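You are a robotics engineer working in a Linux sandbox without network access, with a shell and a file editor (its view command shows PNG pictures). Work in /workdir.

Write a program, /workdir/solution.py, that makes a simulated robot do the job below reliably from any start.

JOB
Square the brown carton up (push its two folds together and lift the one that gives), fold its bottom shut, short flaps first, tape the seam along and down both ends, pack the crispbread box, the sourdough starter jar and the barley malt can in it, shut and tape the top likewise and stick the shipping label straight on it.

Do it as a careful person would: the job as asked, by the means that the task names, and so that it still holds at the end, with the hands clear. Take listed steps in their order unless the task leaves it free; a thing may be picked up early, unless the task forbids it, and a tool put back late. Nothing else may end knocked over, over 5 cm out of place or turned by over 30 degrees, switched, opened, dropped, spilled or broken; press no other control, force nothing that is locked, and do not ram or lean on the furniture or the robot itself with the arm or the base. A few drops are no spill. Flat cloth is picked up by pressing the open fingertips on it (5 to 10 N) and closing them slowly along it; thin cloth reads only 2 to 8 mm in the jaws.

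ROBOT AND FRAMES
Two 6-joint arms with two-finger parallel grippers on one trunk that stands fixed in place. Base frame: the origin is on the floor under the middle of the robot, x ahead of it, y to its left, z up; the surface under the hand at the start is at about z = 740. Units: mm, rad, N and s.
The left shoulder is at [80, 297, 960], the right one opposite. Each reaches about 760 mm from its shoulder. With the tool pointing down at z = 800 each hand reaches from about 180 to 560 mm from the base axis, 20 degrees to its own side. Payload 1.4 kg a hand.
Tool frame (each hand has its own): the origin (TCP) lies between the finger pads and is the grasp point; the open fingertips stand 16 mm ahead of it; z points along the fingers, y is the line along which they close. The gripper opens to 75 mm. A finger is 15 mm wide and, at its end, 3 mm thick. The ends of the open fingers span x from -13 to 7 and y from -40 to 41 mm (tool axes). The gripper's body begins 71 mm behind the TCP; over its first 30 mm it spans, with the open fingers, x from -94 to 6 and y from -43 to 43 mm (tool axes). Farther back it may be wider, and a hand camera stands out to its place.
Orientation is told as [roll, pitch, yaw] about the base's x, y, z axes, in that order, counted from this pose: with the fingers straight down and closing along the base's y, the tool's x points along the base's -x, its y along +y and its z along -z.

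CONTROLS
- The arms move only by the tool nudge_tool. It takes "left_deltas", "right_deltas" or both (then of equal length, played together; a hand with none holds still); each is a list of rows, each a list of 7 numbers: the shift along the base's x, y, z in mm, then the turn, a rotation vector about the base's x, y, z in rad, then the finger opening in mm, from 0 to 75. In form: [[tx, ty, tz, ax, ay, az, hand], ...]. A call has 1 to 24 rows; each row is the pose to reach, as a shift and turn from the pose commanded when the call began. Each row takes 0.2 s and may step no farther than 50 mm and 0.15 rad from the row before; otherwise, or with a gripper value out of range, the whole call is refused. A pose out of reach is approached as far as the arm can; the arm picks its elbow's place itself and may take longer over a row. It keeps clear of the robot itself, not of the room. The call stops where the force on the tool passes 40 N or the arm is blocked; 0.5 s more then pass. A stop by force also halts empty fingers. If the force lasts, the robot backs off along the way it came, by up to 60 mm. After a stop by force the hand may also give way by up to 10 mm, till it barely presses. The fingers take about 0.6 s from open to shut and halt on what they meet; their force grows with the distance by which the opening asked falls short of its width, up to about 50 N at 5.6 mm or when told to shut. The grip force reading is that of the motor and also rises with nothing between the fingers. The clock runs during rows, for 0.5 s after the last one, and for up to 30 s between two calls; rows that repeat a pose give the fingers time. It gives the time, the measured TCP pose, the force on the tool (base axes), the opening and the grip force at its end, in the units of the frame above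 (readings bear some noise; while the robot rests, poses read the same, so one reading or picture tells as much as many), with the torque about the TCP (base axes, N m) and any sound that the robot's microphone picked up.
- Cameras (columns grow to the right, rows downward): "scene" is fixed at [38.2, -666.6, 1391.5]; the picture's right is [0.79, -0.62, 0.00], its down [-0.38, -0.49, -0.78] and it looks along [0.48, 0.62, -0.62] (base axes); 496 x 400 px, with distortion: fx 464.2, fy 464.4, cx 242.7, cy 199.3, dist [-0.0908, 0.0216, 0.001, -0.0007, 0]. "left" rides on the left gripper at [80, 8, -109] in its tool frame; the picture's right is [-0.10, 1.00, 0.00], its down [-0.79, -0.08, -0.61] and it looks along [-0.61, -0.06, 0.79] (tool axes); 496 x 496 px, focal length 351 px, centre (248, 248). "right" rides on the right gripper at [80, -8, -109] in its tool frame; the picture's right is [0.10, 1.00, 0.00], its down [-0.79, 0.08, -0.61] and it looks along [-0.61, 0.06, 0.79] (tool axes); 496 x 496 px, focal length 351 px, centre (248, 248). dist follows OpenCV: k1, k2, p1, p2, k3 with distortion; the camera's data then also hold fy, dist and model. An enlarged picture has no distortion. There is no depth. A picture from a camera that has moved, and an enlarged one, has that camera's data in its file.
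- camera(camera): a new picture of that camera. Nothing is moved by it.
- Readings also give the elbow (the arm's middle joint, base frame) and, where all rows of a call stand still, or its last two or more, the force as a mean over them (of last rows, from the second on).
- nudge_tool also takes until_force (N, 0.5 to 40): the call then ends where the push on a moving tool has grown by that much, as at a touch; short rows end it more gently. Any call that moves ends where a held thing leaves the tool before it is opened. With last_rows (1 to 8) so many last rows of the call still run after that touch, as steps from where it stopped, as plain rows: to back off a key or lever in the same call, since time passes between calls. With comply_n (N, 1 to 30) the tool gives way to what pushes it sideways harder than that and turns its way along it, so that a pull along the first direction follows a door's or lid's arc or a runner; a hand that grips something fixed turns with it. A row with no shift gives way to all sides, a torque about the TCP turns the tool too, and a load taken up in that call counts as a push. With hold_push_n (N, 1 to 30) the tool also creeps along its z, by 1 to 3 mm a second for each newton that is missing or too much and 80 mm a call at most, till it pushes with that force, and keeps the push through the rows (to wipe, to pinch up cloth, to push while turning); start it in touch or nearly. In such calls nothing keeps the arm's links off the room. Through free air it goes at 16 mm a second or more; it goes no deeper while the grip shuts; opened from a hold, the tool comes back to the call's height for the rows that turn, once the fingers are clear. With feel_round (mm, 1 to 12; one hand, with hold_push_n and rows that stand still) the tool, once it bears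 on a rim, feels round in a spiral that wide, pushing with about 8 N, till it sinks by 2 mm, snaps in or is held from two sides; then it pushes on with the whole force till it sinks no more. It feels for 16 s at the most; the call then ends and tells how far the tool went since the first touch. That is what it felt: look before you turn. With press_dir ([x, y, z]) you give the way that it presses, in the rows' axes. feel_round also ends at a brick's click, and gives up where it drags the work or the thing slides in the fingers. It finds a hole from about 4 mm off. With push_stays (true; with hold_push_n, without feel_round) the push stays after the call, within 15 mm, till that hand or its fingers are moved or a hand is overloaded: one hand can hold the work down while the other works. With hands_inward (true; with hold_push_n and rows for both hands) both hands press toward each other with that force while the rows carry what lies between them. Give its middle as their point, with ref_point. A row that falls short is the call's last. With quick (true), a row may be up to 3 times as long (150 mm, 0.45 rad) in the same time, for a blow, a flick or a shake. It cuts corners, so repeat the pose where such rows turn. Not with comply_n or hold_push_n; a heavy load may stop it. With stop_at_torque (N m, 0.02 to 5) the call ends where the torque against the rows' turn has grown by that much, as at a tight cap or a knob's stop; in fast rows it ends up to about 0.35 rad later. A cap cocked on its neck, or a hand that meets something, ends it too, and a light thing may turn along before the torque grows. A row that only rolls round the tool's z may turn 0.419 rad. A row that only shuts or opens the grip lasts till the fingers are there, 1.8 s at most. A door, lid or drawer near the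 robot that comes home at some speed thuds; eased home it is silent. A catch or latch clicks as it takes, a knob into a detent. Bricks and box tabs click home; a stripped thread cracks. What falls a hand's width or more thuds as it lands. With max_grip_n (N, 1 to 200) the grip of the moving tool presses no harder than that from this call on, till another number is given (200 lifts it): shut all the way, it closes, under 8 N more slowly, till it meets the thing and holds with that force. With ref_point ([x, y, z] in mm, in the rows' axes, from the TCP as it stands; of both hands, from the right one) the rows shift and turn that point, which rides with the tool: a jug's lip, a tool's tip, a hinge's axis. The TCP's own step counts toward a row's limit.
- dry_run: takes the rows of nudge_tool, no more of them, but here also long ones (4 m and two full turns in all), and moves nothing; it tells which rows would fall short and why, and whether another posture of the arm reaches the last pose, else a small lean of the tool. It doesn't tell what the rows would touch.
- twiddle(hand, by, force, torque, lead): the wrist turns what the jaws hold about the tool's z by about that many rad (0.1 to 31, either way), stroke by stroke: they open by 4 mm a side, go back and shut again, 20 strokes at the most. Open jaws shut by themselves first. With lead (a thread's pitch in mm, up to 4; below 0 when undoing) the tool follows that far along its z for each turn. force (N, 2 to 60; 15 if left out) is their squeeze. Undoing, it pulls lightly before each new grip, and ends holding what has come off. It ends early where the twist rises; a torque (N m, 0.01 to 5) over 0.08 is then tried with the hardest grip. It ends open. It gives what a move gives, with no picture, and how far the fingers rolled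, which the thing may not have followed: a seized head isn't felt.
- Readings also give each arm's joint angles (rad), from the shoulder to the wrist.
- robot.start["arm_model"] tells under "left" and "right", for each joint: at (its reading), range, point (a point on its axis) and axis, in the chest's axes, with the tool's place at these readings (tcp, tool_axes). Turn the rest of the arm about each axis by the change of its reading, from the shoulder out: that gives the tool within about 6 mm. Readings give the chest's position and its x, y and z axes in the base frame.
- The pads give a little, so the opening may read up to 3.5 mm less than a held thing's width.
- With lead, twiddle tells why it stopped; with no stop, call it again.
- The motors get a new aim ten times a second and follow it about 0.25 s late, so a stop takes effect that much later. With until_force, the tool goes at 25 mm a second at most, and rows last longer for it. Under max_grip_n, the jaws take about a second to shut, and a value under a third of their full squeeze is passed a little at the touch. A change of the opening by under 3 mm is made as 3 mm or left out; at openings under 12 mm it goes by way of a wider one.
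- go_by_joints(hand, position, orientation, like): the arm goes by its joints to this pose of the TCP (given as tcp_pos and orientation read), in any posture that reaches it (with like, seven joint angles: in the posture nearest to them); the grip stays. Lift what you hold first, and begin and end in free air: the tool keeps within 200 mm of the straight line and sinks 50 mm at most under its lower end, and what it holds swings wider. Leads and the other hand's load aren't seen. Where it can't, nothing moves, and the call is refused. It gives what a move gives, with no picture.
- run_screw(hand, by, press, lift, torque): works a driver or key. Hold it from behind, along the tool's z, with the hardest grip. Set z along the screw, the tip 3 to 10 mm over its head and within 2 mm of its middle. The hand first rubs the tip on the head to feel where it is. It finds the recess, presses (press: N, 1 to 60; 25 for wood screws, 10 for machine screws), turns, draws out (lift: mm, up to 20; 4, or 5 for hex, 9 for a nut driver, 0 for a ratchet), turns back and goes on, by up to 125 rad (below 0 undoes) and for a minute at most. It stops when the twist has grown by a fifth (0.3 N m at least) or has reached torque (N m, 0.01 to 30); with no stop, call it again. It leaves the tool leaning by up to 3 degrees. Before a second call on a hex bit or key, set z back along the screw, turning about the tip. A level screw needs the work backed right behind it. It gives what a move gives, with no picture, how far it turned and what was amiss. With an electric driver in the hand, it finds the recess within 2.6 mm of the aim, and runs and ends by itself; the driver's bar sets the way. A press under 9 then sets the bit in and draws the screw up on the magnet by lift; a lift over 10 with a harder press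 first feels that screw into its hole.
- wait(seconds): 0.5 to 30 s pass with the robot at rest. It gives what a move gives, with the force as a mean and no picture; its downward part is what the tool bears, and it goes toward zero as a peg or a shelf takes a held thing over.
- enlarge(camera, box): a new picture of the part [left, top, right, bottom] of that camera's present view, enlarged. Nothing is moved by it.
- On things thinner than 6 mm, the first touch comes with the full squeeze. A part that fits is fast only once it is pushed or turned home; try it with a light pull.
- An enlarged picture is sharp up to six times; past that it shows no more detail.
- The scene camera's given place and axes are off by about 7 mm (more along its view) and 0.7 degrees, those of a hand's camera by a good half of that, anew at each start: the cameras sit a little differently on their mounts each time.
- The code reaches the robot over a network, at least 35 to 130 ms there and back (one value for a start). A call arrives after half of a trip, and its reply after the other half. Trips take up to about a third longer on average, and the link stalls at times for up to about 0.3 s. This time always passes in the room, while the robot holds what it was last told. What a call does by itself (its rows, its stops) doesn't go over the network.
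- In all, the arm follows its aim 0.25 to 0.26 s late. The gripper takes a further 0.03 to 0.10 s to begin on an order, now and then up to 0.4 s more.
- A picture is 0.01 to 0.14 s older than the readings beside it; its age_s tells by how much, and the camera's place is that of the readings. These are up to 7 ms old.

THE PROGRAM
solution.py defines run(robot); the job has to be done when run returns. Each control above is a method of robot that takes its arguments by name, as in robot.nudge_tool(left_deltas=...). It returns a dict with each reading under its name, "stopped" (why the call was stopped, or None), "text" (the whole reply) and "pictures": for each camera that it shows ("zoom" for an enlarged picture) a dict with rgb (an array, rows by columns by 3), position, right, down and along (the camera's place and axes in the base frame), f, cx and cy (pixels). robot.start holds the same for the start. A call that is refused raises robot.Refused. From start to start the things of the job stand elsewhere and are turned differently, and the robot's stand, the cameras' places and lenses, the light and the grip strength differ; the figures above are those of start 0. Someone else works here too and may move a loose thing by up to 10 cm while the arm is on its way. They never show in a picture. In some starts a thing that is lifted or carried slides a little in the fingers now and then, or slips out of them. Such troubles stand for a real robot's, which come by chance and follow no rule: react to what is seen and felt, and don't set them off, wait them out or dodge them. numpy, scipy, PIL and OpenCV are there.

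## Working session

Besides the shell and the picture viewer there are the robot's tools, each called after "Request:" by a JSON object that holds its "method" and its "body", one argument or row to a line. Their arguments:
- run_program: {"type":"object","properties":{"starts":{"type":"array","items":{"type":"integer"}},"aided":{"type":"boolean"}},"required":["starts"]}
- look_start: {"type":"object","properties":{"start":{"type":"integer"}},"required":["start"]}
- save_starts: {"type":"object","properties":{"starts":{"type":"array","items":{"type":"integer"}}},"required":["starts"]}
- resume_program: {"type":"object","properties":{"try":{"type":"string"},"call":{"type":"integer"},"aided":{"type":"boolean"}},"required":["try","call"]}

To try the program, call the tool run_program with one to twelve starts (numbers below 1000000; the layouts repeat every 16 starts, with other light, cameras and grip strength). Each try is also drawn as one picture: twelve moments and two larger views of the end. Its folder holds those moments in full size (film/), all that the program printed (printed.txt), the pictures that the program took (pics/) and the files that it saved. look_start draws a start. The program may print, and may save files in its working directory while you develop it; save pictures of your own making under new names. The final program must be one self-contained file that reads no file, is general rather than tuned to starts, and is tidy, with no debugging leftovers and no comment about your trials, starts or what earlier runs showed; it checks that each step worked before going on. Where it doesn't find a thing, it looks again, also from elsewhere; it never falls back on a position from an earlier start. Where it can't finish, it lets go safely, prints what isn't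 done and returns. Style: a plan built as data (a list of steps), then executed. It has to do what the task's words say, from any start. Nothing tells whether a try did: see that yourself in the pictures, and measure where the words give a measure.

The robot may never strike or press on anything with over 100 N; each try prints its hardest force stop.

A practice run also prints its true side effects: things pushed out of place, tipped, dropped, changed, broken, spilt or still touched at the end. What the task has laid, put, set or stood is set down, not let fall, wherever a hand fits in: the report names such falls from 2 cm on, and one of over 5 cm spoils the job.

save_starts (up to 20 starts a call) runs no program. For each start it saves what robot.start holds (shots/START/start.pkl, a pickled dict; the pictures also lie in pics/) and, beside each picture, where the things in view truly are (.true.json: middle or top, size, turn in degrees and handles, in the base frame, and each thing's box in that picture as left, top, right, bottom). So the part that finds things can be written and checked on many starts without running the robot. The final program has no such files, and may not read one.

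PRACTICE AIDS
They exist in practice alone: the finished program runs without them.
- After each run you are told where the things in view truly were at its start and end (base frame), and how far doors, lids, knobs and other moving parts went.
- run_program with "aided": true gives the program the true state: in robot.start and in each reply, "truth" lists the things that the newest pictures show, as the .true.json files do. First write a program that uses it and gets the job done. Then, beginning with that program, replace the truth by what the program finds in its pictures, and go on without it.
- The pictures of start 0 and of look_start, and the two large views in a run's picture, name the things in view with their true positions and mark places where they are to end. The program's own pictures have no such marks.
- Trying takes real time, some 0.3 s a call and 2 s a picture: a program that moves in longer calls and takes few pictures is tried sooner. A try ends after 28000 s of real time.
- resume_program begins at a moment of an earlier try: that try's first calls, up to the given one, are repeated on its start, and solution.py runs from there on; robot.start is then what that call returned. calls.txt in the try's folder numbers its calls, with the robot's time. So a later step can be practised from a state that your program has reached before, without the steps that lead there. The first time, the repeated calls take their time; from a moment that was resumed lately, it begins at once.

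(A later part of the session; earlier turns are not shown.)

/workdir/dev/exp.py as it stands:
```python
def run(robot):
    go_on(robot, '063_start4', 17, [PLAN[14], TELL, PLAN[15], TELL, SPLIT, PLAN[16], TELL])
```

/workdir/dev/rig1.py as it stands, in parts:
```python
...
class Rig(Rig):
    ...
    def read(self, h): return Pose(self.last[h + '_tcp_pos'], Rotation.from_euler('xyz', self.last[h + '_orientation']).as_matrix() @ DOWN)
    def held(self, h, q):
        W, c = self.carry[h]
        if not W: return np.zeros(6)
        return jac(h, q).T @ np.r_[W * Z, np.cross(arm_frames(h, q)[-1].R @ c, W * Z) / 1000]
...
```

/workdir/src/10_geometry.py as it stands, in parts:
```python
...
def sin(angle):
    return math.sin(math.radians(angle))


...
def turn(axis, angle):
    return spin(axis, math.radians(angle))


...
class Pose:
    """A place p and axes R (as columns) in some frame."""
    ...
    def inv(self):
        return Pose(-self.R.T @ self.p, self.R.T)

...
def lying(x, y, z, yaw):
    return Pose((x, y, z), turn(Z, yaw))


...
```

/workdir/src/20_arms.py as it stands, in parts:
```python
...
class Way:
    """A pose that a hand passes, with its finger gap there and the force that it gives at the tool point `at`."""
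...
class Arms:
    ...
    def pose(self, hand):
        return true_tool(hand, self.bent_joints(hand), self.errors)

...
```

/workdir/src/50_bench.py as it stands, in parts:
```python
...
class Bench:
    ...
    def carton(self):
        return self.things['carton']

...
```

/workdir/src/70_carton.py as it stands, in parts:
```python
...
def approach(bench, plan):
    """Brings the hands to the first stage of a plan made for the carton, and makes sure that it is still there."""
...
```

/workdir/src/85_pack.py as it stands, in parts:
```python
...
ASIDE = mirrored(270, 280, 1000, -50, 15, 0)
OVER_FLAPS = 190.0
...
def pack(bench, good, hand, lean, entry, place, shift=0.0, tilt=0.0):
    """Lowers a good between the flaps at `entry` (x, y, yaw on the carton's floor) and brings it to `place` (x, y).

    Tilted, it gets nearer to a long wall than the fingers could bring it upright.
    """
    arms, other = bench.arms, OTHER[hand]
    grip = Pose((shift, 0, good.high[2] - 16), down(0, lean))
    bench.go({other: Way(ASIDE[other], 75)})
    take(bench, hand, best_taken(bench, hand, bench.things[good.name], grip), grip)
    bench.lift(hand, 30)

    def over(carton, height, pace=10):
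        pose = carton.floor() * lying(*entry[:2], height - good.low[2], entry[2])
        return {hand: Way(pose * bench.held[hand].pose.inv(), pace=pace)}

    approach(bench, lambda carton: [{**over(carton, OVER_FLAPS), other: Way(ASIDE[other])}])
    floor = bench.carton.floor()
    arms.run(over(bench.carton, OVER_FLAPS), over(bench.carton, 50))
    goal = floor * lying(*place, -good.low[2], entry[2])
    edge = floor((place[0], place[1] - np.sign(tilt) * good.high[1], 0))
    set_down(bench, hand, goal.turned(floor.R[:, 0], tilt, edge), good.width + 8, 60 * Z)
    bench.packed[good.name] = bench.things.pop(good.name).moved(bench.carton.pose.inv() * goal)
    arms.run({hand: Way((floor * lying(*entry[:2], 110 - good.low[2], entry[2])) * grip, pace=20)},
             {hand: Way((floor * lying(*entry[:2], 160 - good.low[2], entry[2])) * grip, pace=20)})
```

Request:
{"method": "resume_program", "body": {
  "try": "063_start4",
  "call": 285,
  "aided": true
}}

```text
start 4: the program ran to its end; ended at 518 s after 9 calls; force stops 0; side effects: pk malt is still touched; picture: runs/067_start4/film.png
truly, at the start (base frame, mm): crispbread box middle [374.0, 374.0, 773.0], turned -178.0 degrees; brown carton inside top [400.0, 75.0, 818.0], turned -90.0 degrees; sourdough starter jar middle [333.0, -216.0, 776.0], turned -179.0 degrees; barley malt can middle [304.0, -420.0, 775.0], turned 76.0 degrees; shipping label middle [520.0, 345.0, 815.0], turned -90.0 degrees; brown carton back bottom flap middle [356.0, -75.0, 751.0], turned to 0.0 degrees (shut 90.0, open 0.0); brown carton front bottom flap middle [356.0, 75.0, 742.0], turned to 0.0 degrees (shut 90.0, open 0.0); brown carton back wall middle [445.0, -75.0, 751.0], turned to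 178.0 degrees (shut 90.0, open 0.0); brown carton left bottom flap middle [360.0, 110.0, 748.0], turned to 0.0 degrees (shut 90.0, open 0.0); brown carton left wall middle [445.0, 110.0, 748.0], turned to 2.0 degrees (shut 90.0, open 0.0); brown carton back top flap middle [534.0, -75.0, 751.0], turned to 0.0 degrees (shut 90.0, open 0.0); brown carton left top flap middle [530.0, 110.0, 748.0], turned to 0.0 degrees (shut 90.0, open 0.0); brown carton front top flap middle [534.0, 75.0, 742.0], turned to 0.0 degrees (shut 90.0, open 0.0); label feeder middle [546.0, 345.0, 777.0], turned -90.0 degrees; bakery door lever middle [139.0, 586.0, 1021.0], turned to -0.0 degrees (shut 0.0, open 40.0)
truly, at the end (base frame, mm): brown carton middle [408.0, 103.0, 792.0], turned 32.0 degrees; crispbread box middle [374.0, 374.0, 773.0], turned -178.0 degrees; sourdough starter jar middle [493.0, 107.0, 783.0], turned -89.0 degrees; barley malt can middle [538.0, -83.0, 984.0], turned 147.0 degrees; shipping label middle [520.0, 345.0, 815.0], turned -90.0 degrees; brown carton back top flap middle [495.0, -24.0, 881.0], turned to -0.7 degrees (shut 90.0, open 0.0); brown carton right top flap middle [547.0, 99.0, 877.0], turned to -0.0 degrees (shut 90.0, open 0.0); brown carton back wall middle [495.0, -24.0, 792.0], turned to 92.6 degrees (shut 90.0, open 0.0); brown carton left top flap middle [358.0, -19.0, 877.0], turned to 1.0 degrees (shut 90.0, open 0.0); brown carton front top flap middle [408.0, 103.0, 881.0], turned to -0.6 degrees (shut 90.0, open 0.0); brown carton right wall middle [547.0, 99.0, 792.0], turned to 87.4 degrees (shut 90.0, open 0.0); brown carton back bottom flap middle [475.0, 9.0, 742.0], turned to 90.1 degrees (shut 90.0, open 0.0); brown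 carton left wall middle [357.0, -20.0, 792.0], turned to 87.4 degrees (shut 90.0, open 0.0); brown carton right bottom flap middle [515.0, 77.0, 746.0], turned to 89.9 degrees (shut 90.0, open 0.0); brown carton front bottom flap middle [429.0, 71.0, 742.0], turned to 90.2 degrees (shut 90.0, open 0.0); bakery door lever middle [139.0, 586.0, 1021.0], turned to -0.0 degrees (shut 0.0, open 40.0)
truly, parts that move: brown carton back bottom flap turns from 90 (shut) to 0 (open) degrees: 0 at the start, 0 to 90.1 on the way, 90.1 at the end; brown carton front bottom flap turns from 90 (shut) to 0 (open) degrees: 0 at the start, 0 to 90.2 on the way, 90.2 at the end; brown carton back wall turns from 90 (shut) to 0 (open) degrees: 178 at the start, 92.6 to 178 on the way, 92.6 at the end; brown carton left bottom flap turns from 90 (shut) to 0 (open) degrees: 0 at the start, 0 to 89.9 on the way, 89.9 at the end; brown carton left wall turns from 90 (shut) to 0 (open) degrees: 2 at the start, 2 to 87.4 on the way, 87.4 at the end; brown carton back top flap turns from 90 (shut) to 0 (open) degrees: 0 at the start, -0.7 to 0 on the way, -0.7 at the end; brown carton left top flap turns from 90 (shut) to 0 (open) degrees: 0 at the start, 0 to 1 on the way, 1 at the end; brown carton front top flap turns from 90 (shut) to 0 (open) degrees: 0 at the start, -0.6 to 0 on the way, -0.6 at the end
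```

```bash
cd /workdir; cat > dev/s <<'E'
#!/bin/bash
# short log
W=220 /workdir/dev/l $1 | sed 's/ eR=\[[^]]*\]//; s/ex\[[^]]*\] //; s/ey\[  *-\?[01]  *-\?[01] *-\?100\] //; s/bbf=9[01]?\? fbf=9[01]?\? lbf=9[01]?\? //; s/rbf=9[01]?\? \?//; s/flaps \[\[.*\]\] //; s/bb=9[01]?\? //; s/fb=9[01]?\? //; s/lb=9[01]?\? //; s/rb=9[01]?\? //' | cut -c1-${W:-180}
E
chmod +x dev/s; dev/s | tail -150
```

```text
#### 067_start4
== step 17 after call 285 clock 497.0 real 0 pack the can
[286]  l tip=[272.1 277.0 983.8] e=[-2.5 2.3 -1.5] F=[1.0 -0.7 1.0] gap=75.0
[290] see barley malt can [304.7 -425.5 775.0] yaw -60.0 | err [0.7 -5.5 0.0] yaw 76.0 tilt 0 m=0.78 moved 4
[291]  r tip=[309.9 -437.0 782.6] e=[-0.8 -1.1 -0.4] F=[-3.0 1.4 1.8] gap=75.0
[292]  r tip=[311.9 -437.4 782.7] e=[1.1 -1.5 -0.4] F=[-4.2 1.2 0.7] gap=51.0
[293]  r tip=[312.4 -437.4 814.2] e=[1.6 -1.5 1.1] F=[0.8 0.2 -5.1] gap=51.0
  !! right room -0.07 q 0.66 1.03 0.32 1.15 1.63 0.08
), other: Way(ASIDE[other])}])
    ~~~~~~~~^^^^^^^^^^^^^^^^^^^^^^^^^^^^^^^^^^^^^^^^^^^^^^^^^^^^^^^^^^^^^^^^^^^^^^^^^^^^^^^^
  File "solution.py", line 1457, in approach
    bench.go(stages[0])
    ~~~~~~~~^^^^^^^^^^^
  File "solution.py", line 1188, in go
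    arms.run(*stages, {hand: Way(way.pose, way.gap, rest=1) for hand, way in ways.items()})
    ~~~~~~~~^^^^^^^^^^^^^^^^^^^^^^^^^^^^^^^^^^^^^^^^^^^^^^^^^^^^^^^^^^^^^^^^^^^^^^^^^^^^^^^
  File "solution.py", line 2051, in run_stages
    try: _run(self, *stages, **k)
         ~~~~^^^^^^^^^^^^^^^^^^^^
  File "solution.py", line 439, in run
    rows = self.rows_for(self.first_of(steps))
  File "solution.py", line 1960, in rows_for
    return _rows(self, steps)
  File "solution.py", line 415, in rows_for
    raise Trouble(f'the {hand} hand cannot reach {way.pose.p.round()}')
<run_path>.Trouble: the right hand cannot reach [ 507.   40. 1019.]
```

```bash
cd /workdir; python3 - <<'E'
p='/workdir/src/85_pack.py'; s=open(p).read()
old=s[s.index("    def over(carton"):s.index("    goal = floor")]
s=s.replace(old,'''    def over(carton, height, slant=0.0):
        foot = carton.floor() * lying(*entry[:2], height + good.high[0] * sin(slant), entry[2])
        return {hand: Way(foot * Pose(R=turn(Y, -slant)) * Pose(-good.low[2] * Z) * bench.held[hand].pose.inv(), pace=10)}

    approach(bench, lambda carton: [{**over(carton, OVER_FLAPS, 14), other: Way(ASIDE[other])}])
    floor, ways_in = bench.carton.floor(), [over(bench.carton, *station) for station in ((OVER_FLAPS, 14), (115,), (50,))]
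    arms.run(*ways_in)
''')
old=s[s.index("    arms.run({hand: Way((floor * lying"):]
s=s.replace(old,"    arms.run(*ways_in[1::-1])\n")
open(p,'w').write(s)
E
dev/build; rm -f tmp/a.png; dev/see 067 290
```

```text
2084 lines
```

View /workdir/tmp/a.png

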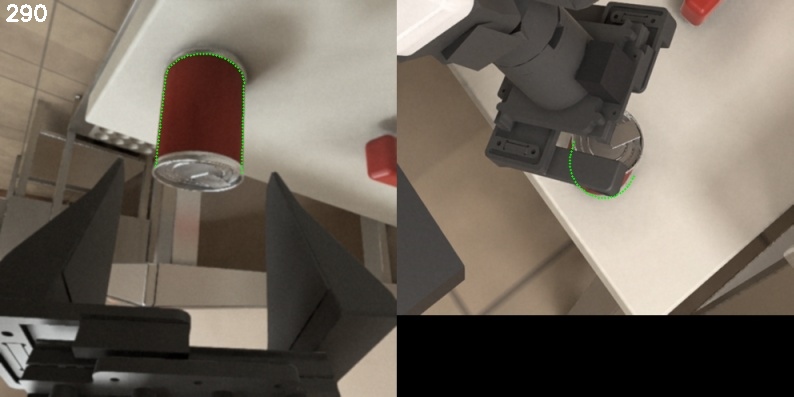

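Request:
{"method": "resume_program", "body": {
  "try": "063_start4",
  "call": 285,
  "aided": true
}}

```text
start 4: the program ran to its end; ended at 645 s after 97 calls; force stops 0; side effects: none; picture: runs/068_start4/film.png
truly, at the start (base frame, mm): crispbread box middle [374.0, 374.0, 773.0], turned -178.0 degrees; brown carton inside top [400.0, 75.0, 818.0], turned -90.0 degrees; sourdough starter jar middle [333.0, -216.0, 776.0], turned -179.0 degrees; barley malt can middle [304.0, -420.0, 775.0], turned 76.0 degrees; shipping label middle [520.0, 345.0, 815.0], turned -90.0 degrees; brown carton back bottom flap middle [356.0, -75.0, 751.0], turned to 0.0 degrees (shut 90.0, open 0.0); brown carton front bottom flap middle [356.0, 75.0, 742.0], turned to 0.0 degrees (shut 90.0, open 0.0); brown carton back wall middle [445.0, -75.0, 751.0], turned to 178.0 degrees (shut 90.0, open 0.0); brown carton left bottom flap middle [360.0, 110.0, 748.0], turned to 0.0 degrees (shut 90.0, open 0.0); brown carton left wall middle [445.0, 110.0, 748.0], turned to 2.0 degrees (shut 90.0, open 0.0); brown carton back top flap middle [534.0, -75.0, 751.0], turned to 0.0 degrees (shut 90.0, open 0.0); brown carton left top flap middle [530.0, 110.0, 748.0], turned to 0.0 degrees (shut 90.0, open 0.0); brown carton front top flap middle [534.0, 75.0, 742.0], turned to 0.0 degrees (shut 90.0, open 0.0); label feeder middle [546.0, 345.0, 777.0], turned -90.0 degrees; bakery door lever middle [139.0, 586.0, 1021.0], turned to -0.0 degrees (shut 0.0, open 40.0)
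truly, at the end (base frame, mm): brown carton middle [376.0, 142.0, 792.0], turned 14.0 degrees; crispbread box middle [390.0, 66.0, 776.0], turned 104.0 degrees; sourdough starter jar middle [456.0, 127.0, 783.0], turned -108.0 degrees; barley malt can middle [451.0, 58.0, 782.0], turned 150.0 degrees; shipping label middle [520.0, 345.0, 815.0], turned -90.0 degrees; brown carton front top flap middle [376.0, 143.0, 881.0], turned to -1.5 degrees (shut 90.0, open 0.0); brown carton back top flap middle [418.0, -5.0, 881.0], turned to 1.4 degrees (shut 90.0, open 0.0); brown carton right top flap middle [491.0, 90.0, 874.0], turned to 24.0 degrees (shut 90.0, open 0.0); brown carton left top flap middle [325.0, 52.0, 831.0], turned to 102.2 degrees (shut 90.0, open 0.0); brown carton back wall middle [419.0, -6.0, 792.0], turned to 92.6 degrees (shut 90.0, open 0.0); brown carton right wall middle [506.0, 94.0, 792.0], turned to 87.4 degrees (shut 90.0, open 0.0); brown carton left wall middle [289.0, 41.0, 792.0], turned to 87.4 degrees (shut 90.0, open 0.0); brown carton back bottom flap middle [410.0, 31.0, 742.0], turned to 90.0 degrees (shut 90.0, open 0.0); brown carton right bottom flap middle [469.0, 84.0, 745.0], turned to 89.7 degrees (shut 90.0, open 0.0); brown carton left bottom flap middle [325.0, 52.0, 745.0], turned to 89.7 degrees (shut 90.0, open 0.0); label feeder middle [546.0, 345.0, 777.0], turned -90.0 degrees
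truly, parts that move: brown carton back bottom flap turns from 90 (shut) to 0 (open) degrees: 0 at the start, 0 to 90.1 on the way, 90 at the end; brown carton front bottom flap turns from 90 (shut) to 0 (open) degrees: 0 at the start, 0 to 90.2 on the way, 90 at the end; brown carton back wall turns from 90 (shut) to 0 (open) degrees: 178 at the start, 92.6 to 178 on the way, 92.6 at the end; brown carton left bottom flap turns from 90 (shut) to 0 (open) degrees: 0 at the start, 0 to 89.9 on the way, 89.7 at the end; brown carton left wall turns from 90 (shut) to 0 (open) degrees: 2 at the start, 2 to 87.4 on the way, 87.4 at the end; brown carton back top flap turns from 90 (shut) to 0 (open) degrees: 0 at the start, -1.1 to 1.7 on the way, 1.4 at the end; brown carton left top flap turns from 90 (shut) to 0 (open) degrees: 0 at the start, 0 to 172 on the way, 102.2 at the end; brown carton front top flap turns from 90 (shut) to 0 (open) degrees: 0 at the start, -3.7 to 0 on the way, -1.5 at the end
```

```bash
cd /workdir; dev/s | tail -150
```

```text
[286]  l tip=[272.1 277.0 983.8] e=[-2.5 2.3 -1.5] F=[1.0 -0.7 1.0] gap=75.0
[290] see barley malt can [304.5 -425.4 775.0] yaw -60.0 | err [0.5 -5.4 0.0] yaw 76.0 tilt 0 m=0.78 moved 4
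[291]  r tip=[309.8 -436.7 782.3] e=[-0.7 -0.8 -0.7] F=[-3.1 1.5 1.9] gap=75.0
[292]  r tip=[311.5 -437.6 782.8] e=[0.9 -1.8 -0.2] F=[-4.7 1.5 2.4] gap=51.0
[293]  r tip=[311.6 -437.3 813.4] e=[0.9 -1.6 0.3] F=[0.4 -0.2 -5.2] gap=51.0
[296] see carton [452.1 37.8 792.5] yaw 31.9 fold 88 | err [0.5 -1.5 0.5] 0.1deg fold 87 m=0.90 moved 5
[297]  r tip=[534.0 60.7 844.7] e=[-1.3 -0.6 3.9] F=[-2.1 -1.7 -0.1] gap=51.0
[298]  r tip=[518.9 53.2 788.2] e=[-3.1 -4.4 -2.4] F=[1.0 0.3 5.7] gap=51.0
[299]  r tip=[520.7 55.2 787.3] e=[-1.4 -2.5 -3.5] F=[0.5 -0.9 1.6] gap=60.0
[300]  r tip=[522.9 57.6 850.5] e=[0.7 -0.2 -0.4] F=[0.1 -0.5 -2.5] gap=60.0
[301]  r tip=[527.1 52.7 990.7] e=[1.0 -2.9 1.5] F=[6.8 4.4 1.9] gap=60.0
== step 18 after call 301 clock 531.9 real 45 tell
    crispbread box [111.1 326.8 25.0] [374.0, 374.0, 773.0] y-178.0 t0
    sourdough starter jar [72.4 44.7 35.0] [490.0, 114.0, 783.0] y-91.0 t0
    barley malt can [48.4 -20.4 34.0] [504.0, 46.0, 782.0] y167.0 t0
[301]  true [452.5 38.3 792.0] yaw 31.9 fold 87 
== step 19 after call 304 clock 531.9 real 48 pack the crispbread
[308] see crispbread box [375.4 373.8 773.0] yaw 1.5 | err [1.4 -0.2 0.0] yaw -178.0 tilt 0 m=0.89 moved 1
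[309]  l tip=[347.7 374.9 774.1] e=[-1.9 1.6 -1.4] F=[0.4 1.5 3.0] gap=75.0
[310]  l tip=[351.7 372.9 775.0] e=[1.9 -0.1 -0.5] F=[-4.7 -0.1 -0.4] gap=75.0
[311]  l tip=[351.8 371.5 774.8] e=[2.0 -1.4 -0.7] F=[-3.4 -0.2 0.0] gap=47.4
[312]  l tip=[351.5 371.4 806.9] e=[1.7 -1.5 1.4] F=[-0.9 0.2 -4.5] gap=47.4
[315] see carton [452.9 37.0 792.5] yaw 31.8 fold 86 | err [0.3 -1.2 0.5] 0.2deg fold 87 m=0.82 moved 1
[316]  l tip=[423.9 50.3 832.7] e=[-1.1 2.5 0.1] F=[0.6 0.6 1.2] gap=47.1
[317]  l tip=[433.1 54.0 792.2] e=[-3.9 -1.0 9.5] F=[-0.7 -2.5 10.1] gap=47.1
[318]  l tip=[433.2 54.3 792.0] e=[-3.7 -0.7 9.3] F=[-1.4 -1.3 9.2] gap=56.1
[319]  l tip=[437.9 52.2 843.5] e=[0.7 -2.6 0.7] F=[0.0 -0.8 -2.9] gap=56.1
[320]  l tip=[420.7 53.3 978.4] e=[-0.3 -0.9 -0.9] F=[4.3 -3.5 1.7] gap=56.1
== step 20 after call 320 clock 566.5 real 89 tell
    crispbread box [-6.9 1.9 29.0] [446.0, 35.0, 777.0] y123.0 t0
    sourdough starter jar [72.1 45.9 35.0] [490.0, 114.0, 783.0] y-91.0 t0
    barley malt can [48.2 -19.3 34.0] [504.0, 46.0, 782.0] y167.0 t0
[320]  true [452.5 38.3 792.0] yaw 31.9 fold 87 
== step 21 after call 323 clock 566.5 real 91 split
== step 22 after call 323 clock 566.5 real 91 fold the top flaps
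[324]  l tip=[420.4 52.8 979.2] e=[-0.6 -1.3 -0.1] F=[1.9 -2.2 0.6] gap=0.0
[324]  r tip=[271.7 -275.6 984.4] e=[-2.7 -1.0 -0.9] F=[2.7 0.9 1.2] gap=63.0
[325]  l tip=[553.9 133.8 939.6] e=[-0.8 2.1 0.2] F=[-6.5 1.2 -0.8] gap=0.0
[325]  r tip=[323.4 -79.1 937.5] e=[-2.6 -3.3 -1.9] F=[-4.9 -3.3 -2.1] gap=63.0
[328] see carton [453.4 36.6 792.5] yaw 31.9 fold 88 | err [0.8 -1.6 0.5] 0.1deg fold 87 m=0.90 moved 1
[329]  r tip=[327.8 -70.7 898.6] e=[-3.6 -0.1 -0.9] F=[0.5 -0.7 2.4] gap=63.0
[329]  l tip=[550.8 124.7 898.0] e=[1.8 -1.5 -1.6] F=[-8.1 3.6 -2.6] gap=0.0
[329]  true [452.5 38.3 792.0] yaw 31.9 fold 87 
[330]  r tip=[350.4 -56.1 898.0] e=[0.2 2.2 0.6] F=[-8.1 -3.7 -0.9] gap=62.7
[330]  l tip=[529.1 114.0 895.1] e=[-1.3 0.2 -2.2] F=[10.7 -0.8 2.0] gap=0.0
[330]  true [451.7 37.7 792.0] yaw 32.7 fold 87 ltf=10 rtf=14
[331]  r tip=[363.4 -47.1 893.6] e=[-2.4 0.6 2.4] F=[-9.4 -4.4 1.3] gap=62.7
[331]  l tip=[523.3 109.1 893.7] e=[8.1 5.6 2.4] F=[11.1 0.0 2.3] gap=0.0
[331]  true [451.7 37.7 792.0] yaw 32.7 fold 87 ltf=26 rtf=20
[332]  r tip=[380.2 -35.7 877.1] e=[1.5 3.2 -2.0] F=[-7.9 -3.8 1.7] gap=62.7
[332]  l tip=[506.5 97.8 879.7] e=[4.2 3.1 0.6] F=[-0.7 5.1 2.5] gap=0.0
[332]  true [451.7 38.7 792.0] yaw 32.7 fold 87 ltf=52 rtf=46
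[333]  r tip=[388.4 -30.2 859.0] e=[1.3 3.0 -3.7] F=[-6.6 -3.3 2.6] gap=63.0
[333]  l tip=[510.0 99.9 884.9] e=[3.0 2.0 0.7] F=[6.9 -2.0 2.5] gap=0.0
[333]  true [451.7 38.7 792.0] yaw 32.7 fold 87 ltf=73 rtf=40
[334]  r tip=[390.9 -29.5 838.1] e=[-0.2 1.1 -6.1] F=[0.1 1.6 4.6] gap=63.0
[334]  l tip=[510.1 99.8 885.0] e=[3.1 1.9 0.7] F=[5.8 -0.4 1.7] gap=0.0
[334]  true [451.7 37.7 792.0] yaw 32.7 fold 87 ltf=95 rtf=39
[335]  r tip=[383.1 -36.5 818.0] e=[-6.7 -4.9 -9.9] F=[1.1 2.1 3.6] gap=63.3
[335]  l tip=[509.4 97.9 885.0] e=[2.5 0.2 0.7] F=[6.5 -1.8 1.0] gap=0.0
[335]  true [448.7 34.7 792.0] yaw 32.7 fold 87 ltf=118 rtf=37
[336]  r tip=[362.8 -53.7 800.6] e=[-21.5 -18.3 -12.0] F=[5.6 4.2 2.5] gap=63.3
[336]  true [441.2 26.3 792.0] yaw 33.2 fold 87 ltf=145 rtf=27
[337]  r tip=[365.6 -50.8 794.1] e=[-16.3 -13.8 -6.3] F=[2.0 1.7 3.2] gap=51.6
[337]  true [436.7 23.7 792.0] yaw 32.7 fold 87 ltf=145 rtf=23
[338]  r tip=[368.8 -48.5 792.3] e=[-9.1 -8.8 0.8] F=[5.5 3.7 0.7] gap=36.9
[338]  true [435.7 22.7 792.0] yaw 32.7 fold 87 ltf=147 rtf=23
[339]  r tip=[366.0 -50.3 792.0] e=[-8.1 -8.1 5.1] F=[3.5 2.4 1.5] gap=25.5
[339]  true [437.7 23.7 792.0] yaw 32.7 fold 87 ltf=157 rtf=26
[340]  r tip=[364.2 -51.1 792.8] e=[-10.7 -9.3 5.4] F=[-7.8 -6.0 0.2] gap=10.2
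[340]  true [441.5 26.3 793.0] yaw 31.9 fold 87 ltf=172 rtf=30
pinched 10.2
[341]  l tip=[501.6 92.1 874.4] e=[1.0 -1.5 0.0] F=[-3.0 4.7 1.6] gap=0.0
[341]  true [441.5 26.3 793.0] yaw 31.9 fold 87 ltf=172 rtf=45
[342]  l tip=[506.5 94.8 863.1] e=[10.6 4.7 2.9] F=[-3.6 6.3 3.7] gap=0.0
[342]  true [441.5 26.3 793.0] yaw 31.9 fold 87 ltf=172 rtf=51
[343]  l tip=[520.7 99.2 853.9] e=[25.5 9.8 9.3] F=[-2.7 5.0 7.0] gap=0.0
[343]  true [441.5 26.3 793.0] yaw 31.9 fold 87 ltf=172 rtf=41
[344]  l tip=[531.1 106.7 835.2] e=[34.8 16.4 4.3] F=[3.6 -0.7 16.0] gap=0.0
[344]  true [441.5 26.3 792.8] yaw 31.9 fold 87 ltf=172 rtf=31
  [345] >> right hand out of reach, approached as far as the arm can: row 10 (row 10: the arm would meet the other arm; short by 5.0 mm and 0.017 rad)
[346]  r tip=[397.6 -30.0 933.5] e=[6.1 0.5 -0.6] F=[-7.1 -3.3 -3.4] gap=61.5
[348]  r tip=[393.1 -31.8 933.4] e=[-4.5 -0.9 -0.0] F=[-1.7 -0.6 -0.9] gap=42.0
[349]  r tip=[473.5 -75.1 919.0] e=[-0.3 0.9 0.8] F=[-5.1 -0.9 -1.4] gap=0.0
[350]  r tip=[463.1 -61.5 910.0] e=[-1.6 0.1 0.9] F=[6.6 2.4 1.4] gap=0.0
[350]  true [441.5 26.3 792.0] yaw 31.9 fold 87 ltf=102 rtf=31
[351]  r tip=[460.2 -55.9 909.8] e=[1.3 -3.9 0.4] F=[8.7 -0.9 2.3] gap=0.0
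[351]  true [441.5 26.3 792.0] yaw 31.9 fold 87 ltf=102 rtf=31
[352]  r tip=[455.0 -52.4 909.6] e=[3.2 -11.6 2.6] F=[7.9 -5.0 2.5] gap=0.0
[352]  true [438.8 29.8 792.0] yaw 29.9 fold 87 ltf=102 rtf=31
[353]  r tip=[452.8 -51.3 909.8] e=[8.6 -22.8 9.8] F=[7.7 -7.3 11.5] gap=0.0
[353]  true [438.4 31.1 792.0] yaw 29.4 fold 87 ltf=102 rtf=31
[354]  r tip=[454.1 -51.0 904.5] e=[15.6 -32.0 15.6] F=[4.6 -11.4 14.3] gap=0.0
[354]  true [438.4 31.1 792.0] yaw 29.4 fold 87 ltf=102 rtf=31
[355]  r tip=[432.5 -37.1 865.1] e=[-1.3 -24.3 -9.4] F=[1.9 -7.3 8.3] gap=0.0
[355]  true [426.7 49.9 792.0] yaw 19.9 fold 87 ltf=102 rtf=32
[357]  l tip=[501.4 92.3 917.7] e=[7.1 3.2 3.3] F=[-9.9 5.2 -2.9] gap=0.0
[358]  r tip=[407.6 -24.8 831.4] e=[-23.4 -14.6 -28.6] F=[1.1 -0.6 3.1] gap=0.0
[358]  true [397.3 67.6 792.0] yaw 13.9 fold 87 ltf=102 rtf=24
[359]  r tip=[402.4 -42.9 795.7] e=[-28.0 -32.4 -49.3] F=[0.1 0.4 1.6] gap=0.0
[359]  true [397.3 67.6 792.0] yaw 13.9 fold 87 ltf=102 rtf=24
[360]  l tip=[356.7 104.3 917.3] e=[0.2 2.5 -0.9] F=[0.4 -0.3 2.0] gap=0.0
[361]  l tip=[365.2 90.6 907.6] e=[-0.3 3.3 -1.5] F=[-3.8 4.1 -1.9] gap=0.0
[361]  r tip=[397.8 -46.1 786.7] e=[-32.3 -35.4 -58.1] F=[-0.8 0.2 2.4] gap=0.0
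[361]  true [397.3 67.6 792.0] yaw 13.9 fold 87 ltf=102 rtf=24
[362]  l tip=[378.7 71.9 913.5] e=[6.8 -5.4 4.0] F=[-4.4 4.4 -1.3] gap=0.0
[362]  r tip=[394.0 -46.1 784.8] e=[-36.0 -35.4 -60.0] F=[-0.5 -0.7 1.5] gap=0.0
[362]  true [397.3 67.6 792.0] yaw 13.9 fold 87 ltf=102 rtf=24
[363]  l tip=[393.9 48.5 915.4] e=[14.4 -16.7 7.8] F=[-2.9 4.5 -1.3] gap=0.0
[363]  r tip=[392.5 -44.4 785.3] e=[-37.4 -33.8 -59.5] F=[-0.9 -0.5 1.8] gap=0.0
[363]  true [397.3 67.6 792.0] yaw 13.9 fold 87 ltf=102 rtf=24
[364]  l tip=[405.4 31.4 905.1] e=[17.8 -20.7 4.5] F=[-3.9 4.6 -1.0] gap=0.0
[364]  r tip=[392.2 -44.3 785.2] e=[-37.7 -33.7 -59.6] F=[-0.9 0.2 1.9] gap=0.0
[364]  true [397.3 67.6 792.0] yaw 13.9 fold 87 ltf=102 rtf=24
[365]  l tip=[407.4 24.3 887.9] e=[13.9 -18.1 -1.4] F=[-3.3 4.8 -1.3] gap=0.0
[365]  r tip=[392.2 -44.5 785.0] e=[-37.7 -33.9 -59.8] F=[-0.5 0.8 1.6] gap=0.0
[365]  true [397.3 67.6 792.0] yaw 13.9 fold 87 ltf=102 rtf=24
[366]  l tip=[388.3 31.5 856.8] e=[-7.6 -5.5 -18.0] F=[3.4 -3.3 -0.3] gap=0.0
[366]  r tip=[391.6 -45.8 784.3] e=[-38.2 -35.2 -60.5] F=[0.2 0.9 1.1] gap=0.0
[366]  true [397.3 67.6 792.0] yaw 13.9 fold 87 ltf=102 rtf=24
[367]  l tip=[372.9 46.6 828.9] e=[-23.8 11.1 -31.2] F=[2.9 -4.8 -0.8] gap=0.0
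[367]  r tip=[391.8 -46.3 784.3] e=[-38.0 -35.7 -60.5] F=[-1.1 -0.3 2.2] gap=0.0
[367]  true [397.3 67.6 792.0] yaw 13.9 fold 87 ltf=105 rtf=24
[369]  l tip=[350.9 75.0 795.6] e=[-45.3 39.2 -49.5] F=[3.2 -5.9 1.0] gap=0.0
[369]  r tip=[392.0 -46.9 784.1] e=[-37.8 -36.3 -60.8] F=[0.8 1.5 1.2] gap=0.0
[369]  true [397.3 67.6 792.0] yaw 13.9 fold 87 bbf=90 fbf=90 ftf=-4 lbf=90 ltf=132 rtf=24
[371]  l tip=[366.7 61.9 817.1] e=[-30.1 26.7 -31.1] F=[-1.3 0.0 -1.7] gap=0.0
[371]  r tip=[412.9 -28.6 818.5] e=[-18.1 -18.9 -29.9] F=[0.2 -1.2 -2.2] gap=0.0
[371]  true [397.3 67.6 792.0] yaw 13.9 fold 87 ltf=114 rtf=24
[372]  l tip=[383.5 46.4 852.6] e=[-11.9 8.3 -11.5] F=[0.1 0.0 -1.8] gap=0.0
[372]  r tip=[426.6 -14.2 854.5] e=[-7.2 -1.7 -9.8] F=[0.2 1.1 -1.7] gap=0.0
[372]  true [397.3 67.6 792.0] yaw 13.9 fold 87 ltf=102 rtf=24
[373]  l tip=[389.1 43.5 874.9] e=[-3.9 1.1 -1.8] F=[0.1 -0.4 -1.6] gap=0.0
[373]  r tip=[438.0 -15.4 878.7] e=[0.8 1.5 1.8] F=[-0.5 1.7 -2.7] gap=0.0
[373]  true [397.3 67.6 792.0] yaw 13.9 fold 87 ltf=102 rtf=24
[374]  l tip=[388.0 49.6 894.0] e=[0.7 -2.3 1.5] F=[3.4 -3.3 -0.6] gap=0.0
[374]  r tip=[443.1 -25.7 891.3] e=[-0.1 0.9 -1.2] F=[0.2 0.1 -2.6] gap=0.0
[374]  true [397.3 67.6 792.0] yaw 13.9 fold 87 ltf=102 rtf=24
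[375]  l tip=[374.7 72.2 924.1] e=[2.0 -3.4 1.9] F=[3.3 -3.9 0.6] gap=0.0
[375]  r tip=[458.3 -49.8 922.6] e=[0.4 0.5 0.5] F=[-8.1 -1.6 -1.6] gap=0.0
[375]  true [397.3 67.6 792.0] yaw 13.9 fold 87 ltf=102 rtf=24
[376]  l tip=[400.4 108.0 955.6] e=[1.0 -2.2 -0.6] F=[-5.0 1.2 -2.9] gap=75.0
[376]  r tip=[395.5 -67.0 938.5] e=[0.4 -0.5 0.7] F=[5.6 2.4 1.6] gap=74.7
[379] see carton [398.6 66.8 792.5] yaw 13.6 fold 88 | err [1.3 -0.8 0.5] 0.3deg fold 87 lt=102 rt=24 m=0.54 moved 63
== step 23 after call 379 clock 643.0 real 209 tell
    crispbread box [-8.5 1.3 28.0] [390.0, 66.0, 776.0] y104.0 t0
    sourdough starter jar [70.0 45.0 35.0] [456.0, 127.0, 783.0] y-108.0 t0
    barley malt can [48.9 -20.9 34.0] [451.0, 58.0, 782.0] y150.0 t0
[379]  true [397.3 67.6 792.0] yaw 13.9 fold 87 ltf=102 rtf=24
== step 24 after call 382 clock 643.0 real 212 END
```

```bash
cd /workdir; wc -l src/*.py; ls; ls dev
```

```text
  240 src/10_geometry.py
  374 src/20_arms.py
  297 src/30_vision.py
  163 src/40_things.py
  219 src/50_bench.py
  116 src/60_goods.py
  205 src/70_carton.py
  129 src/75_flaps.py
  128 src/80_tape.py
   38 src/85_pack.py
   23 src/90_plan.py
 1932 total
dev
pics
runs
shots
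solution.py
src
start0
tmp
__pycache__
build
cal1.py
cal2.py
cal3.py
cal4.py
cal5.py
cal_4.pkl
cal_9.pkl
cam0.py
chk.py
dev.py
exp.py
hull.py
kin.py
l
lastpics
lay.py
mock
mont.py
rig0.py
rig1.py
s
see
tail.py
v1.py
```

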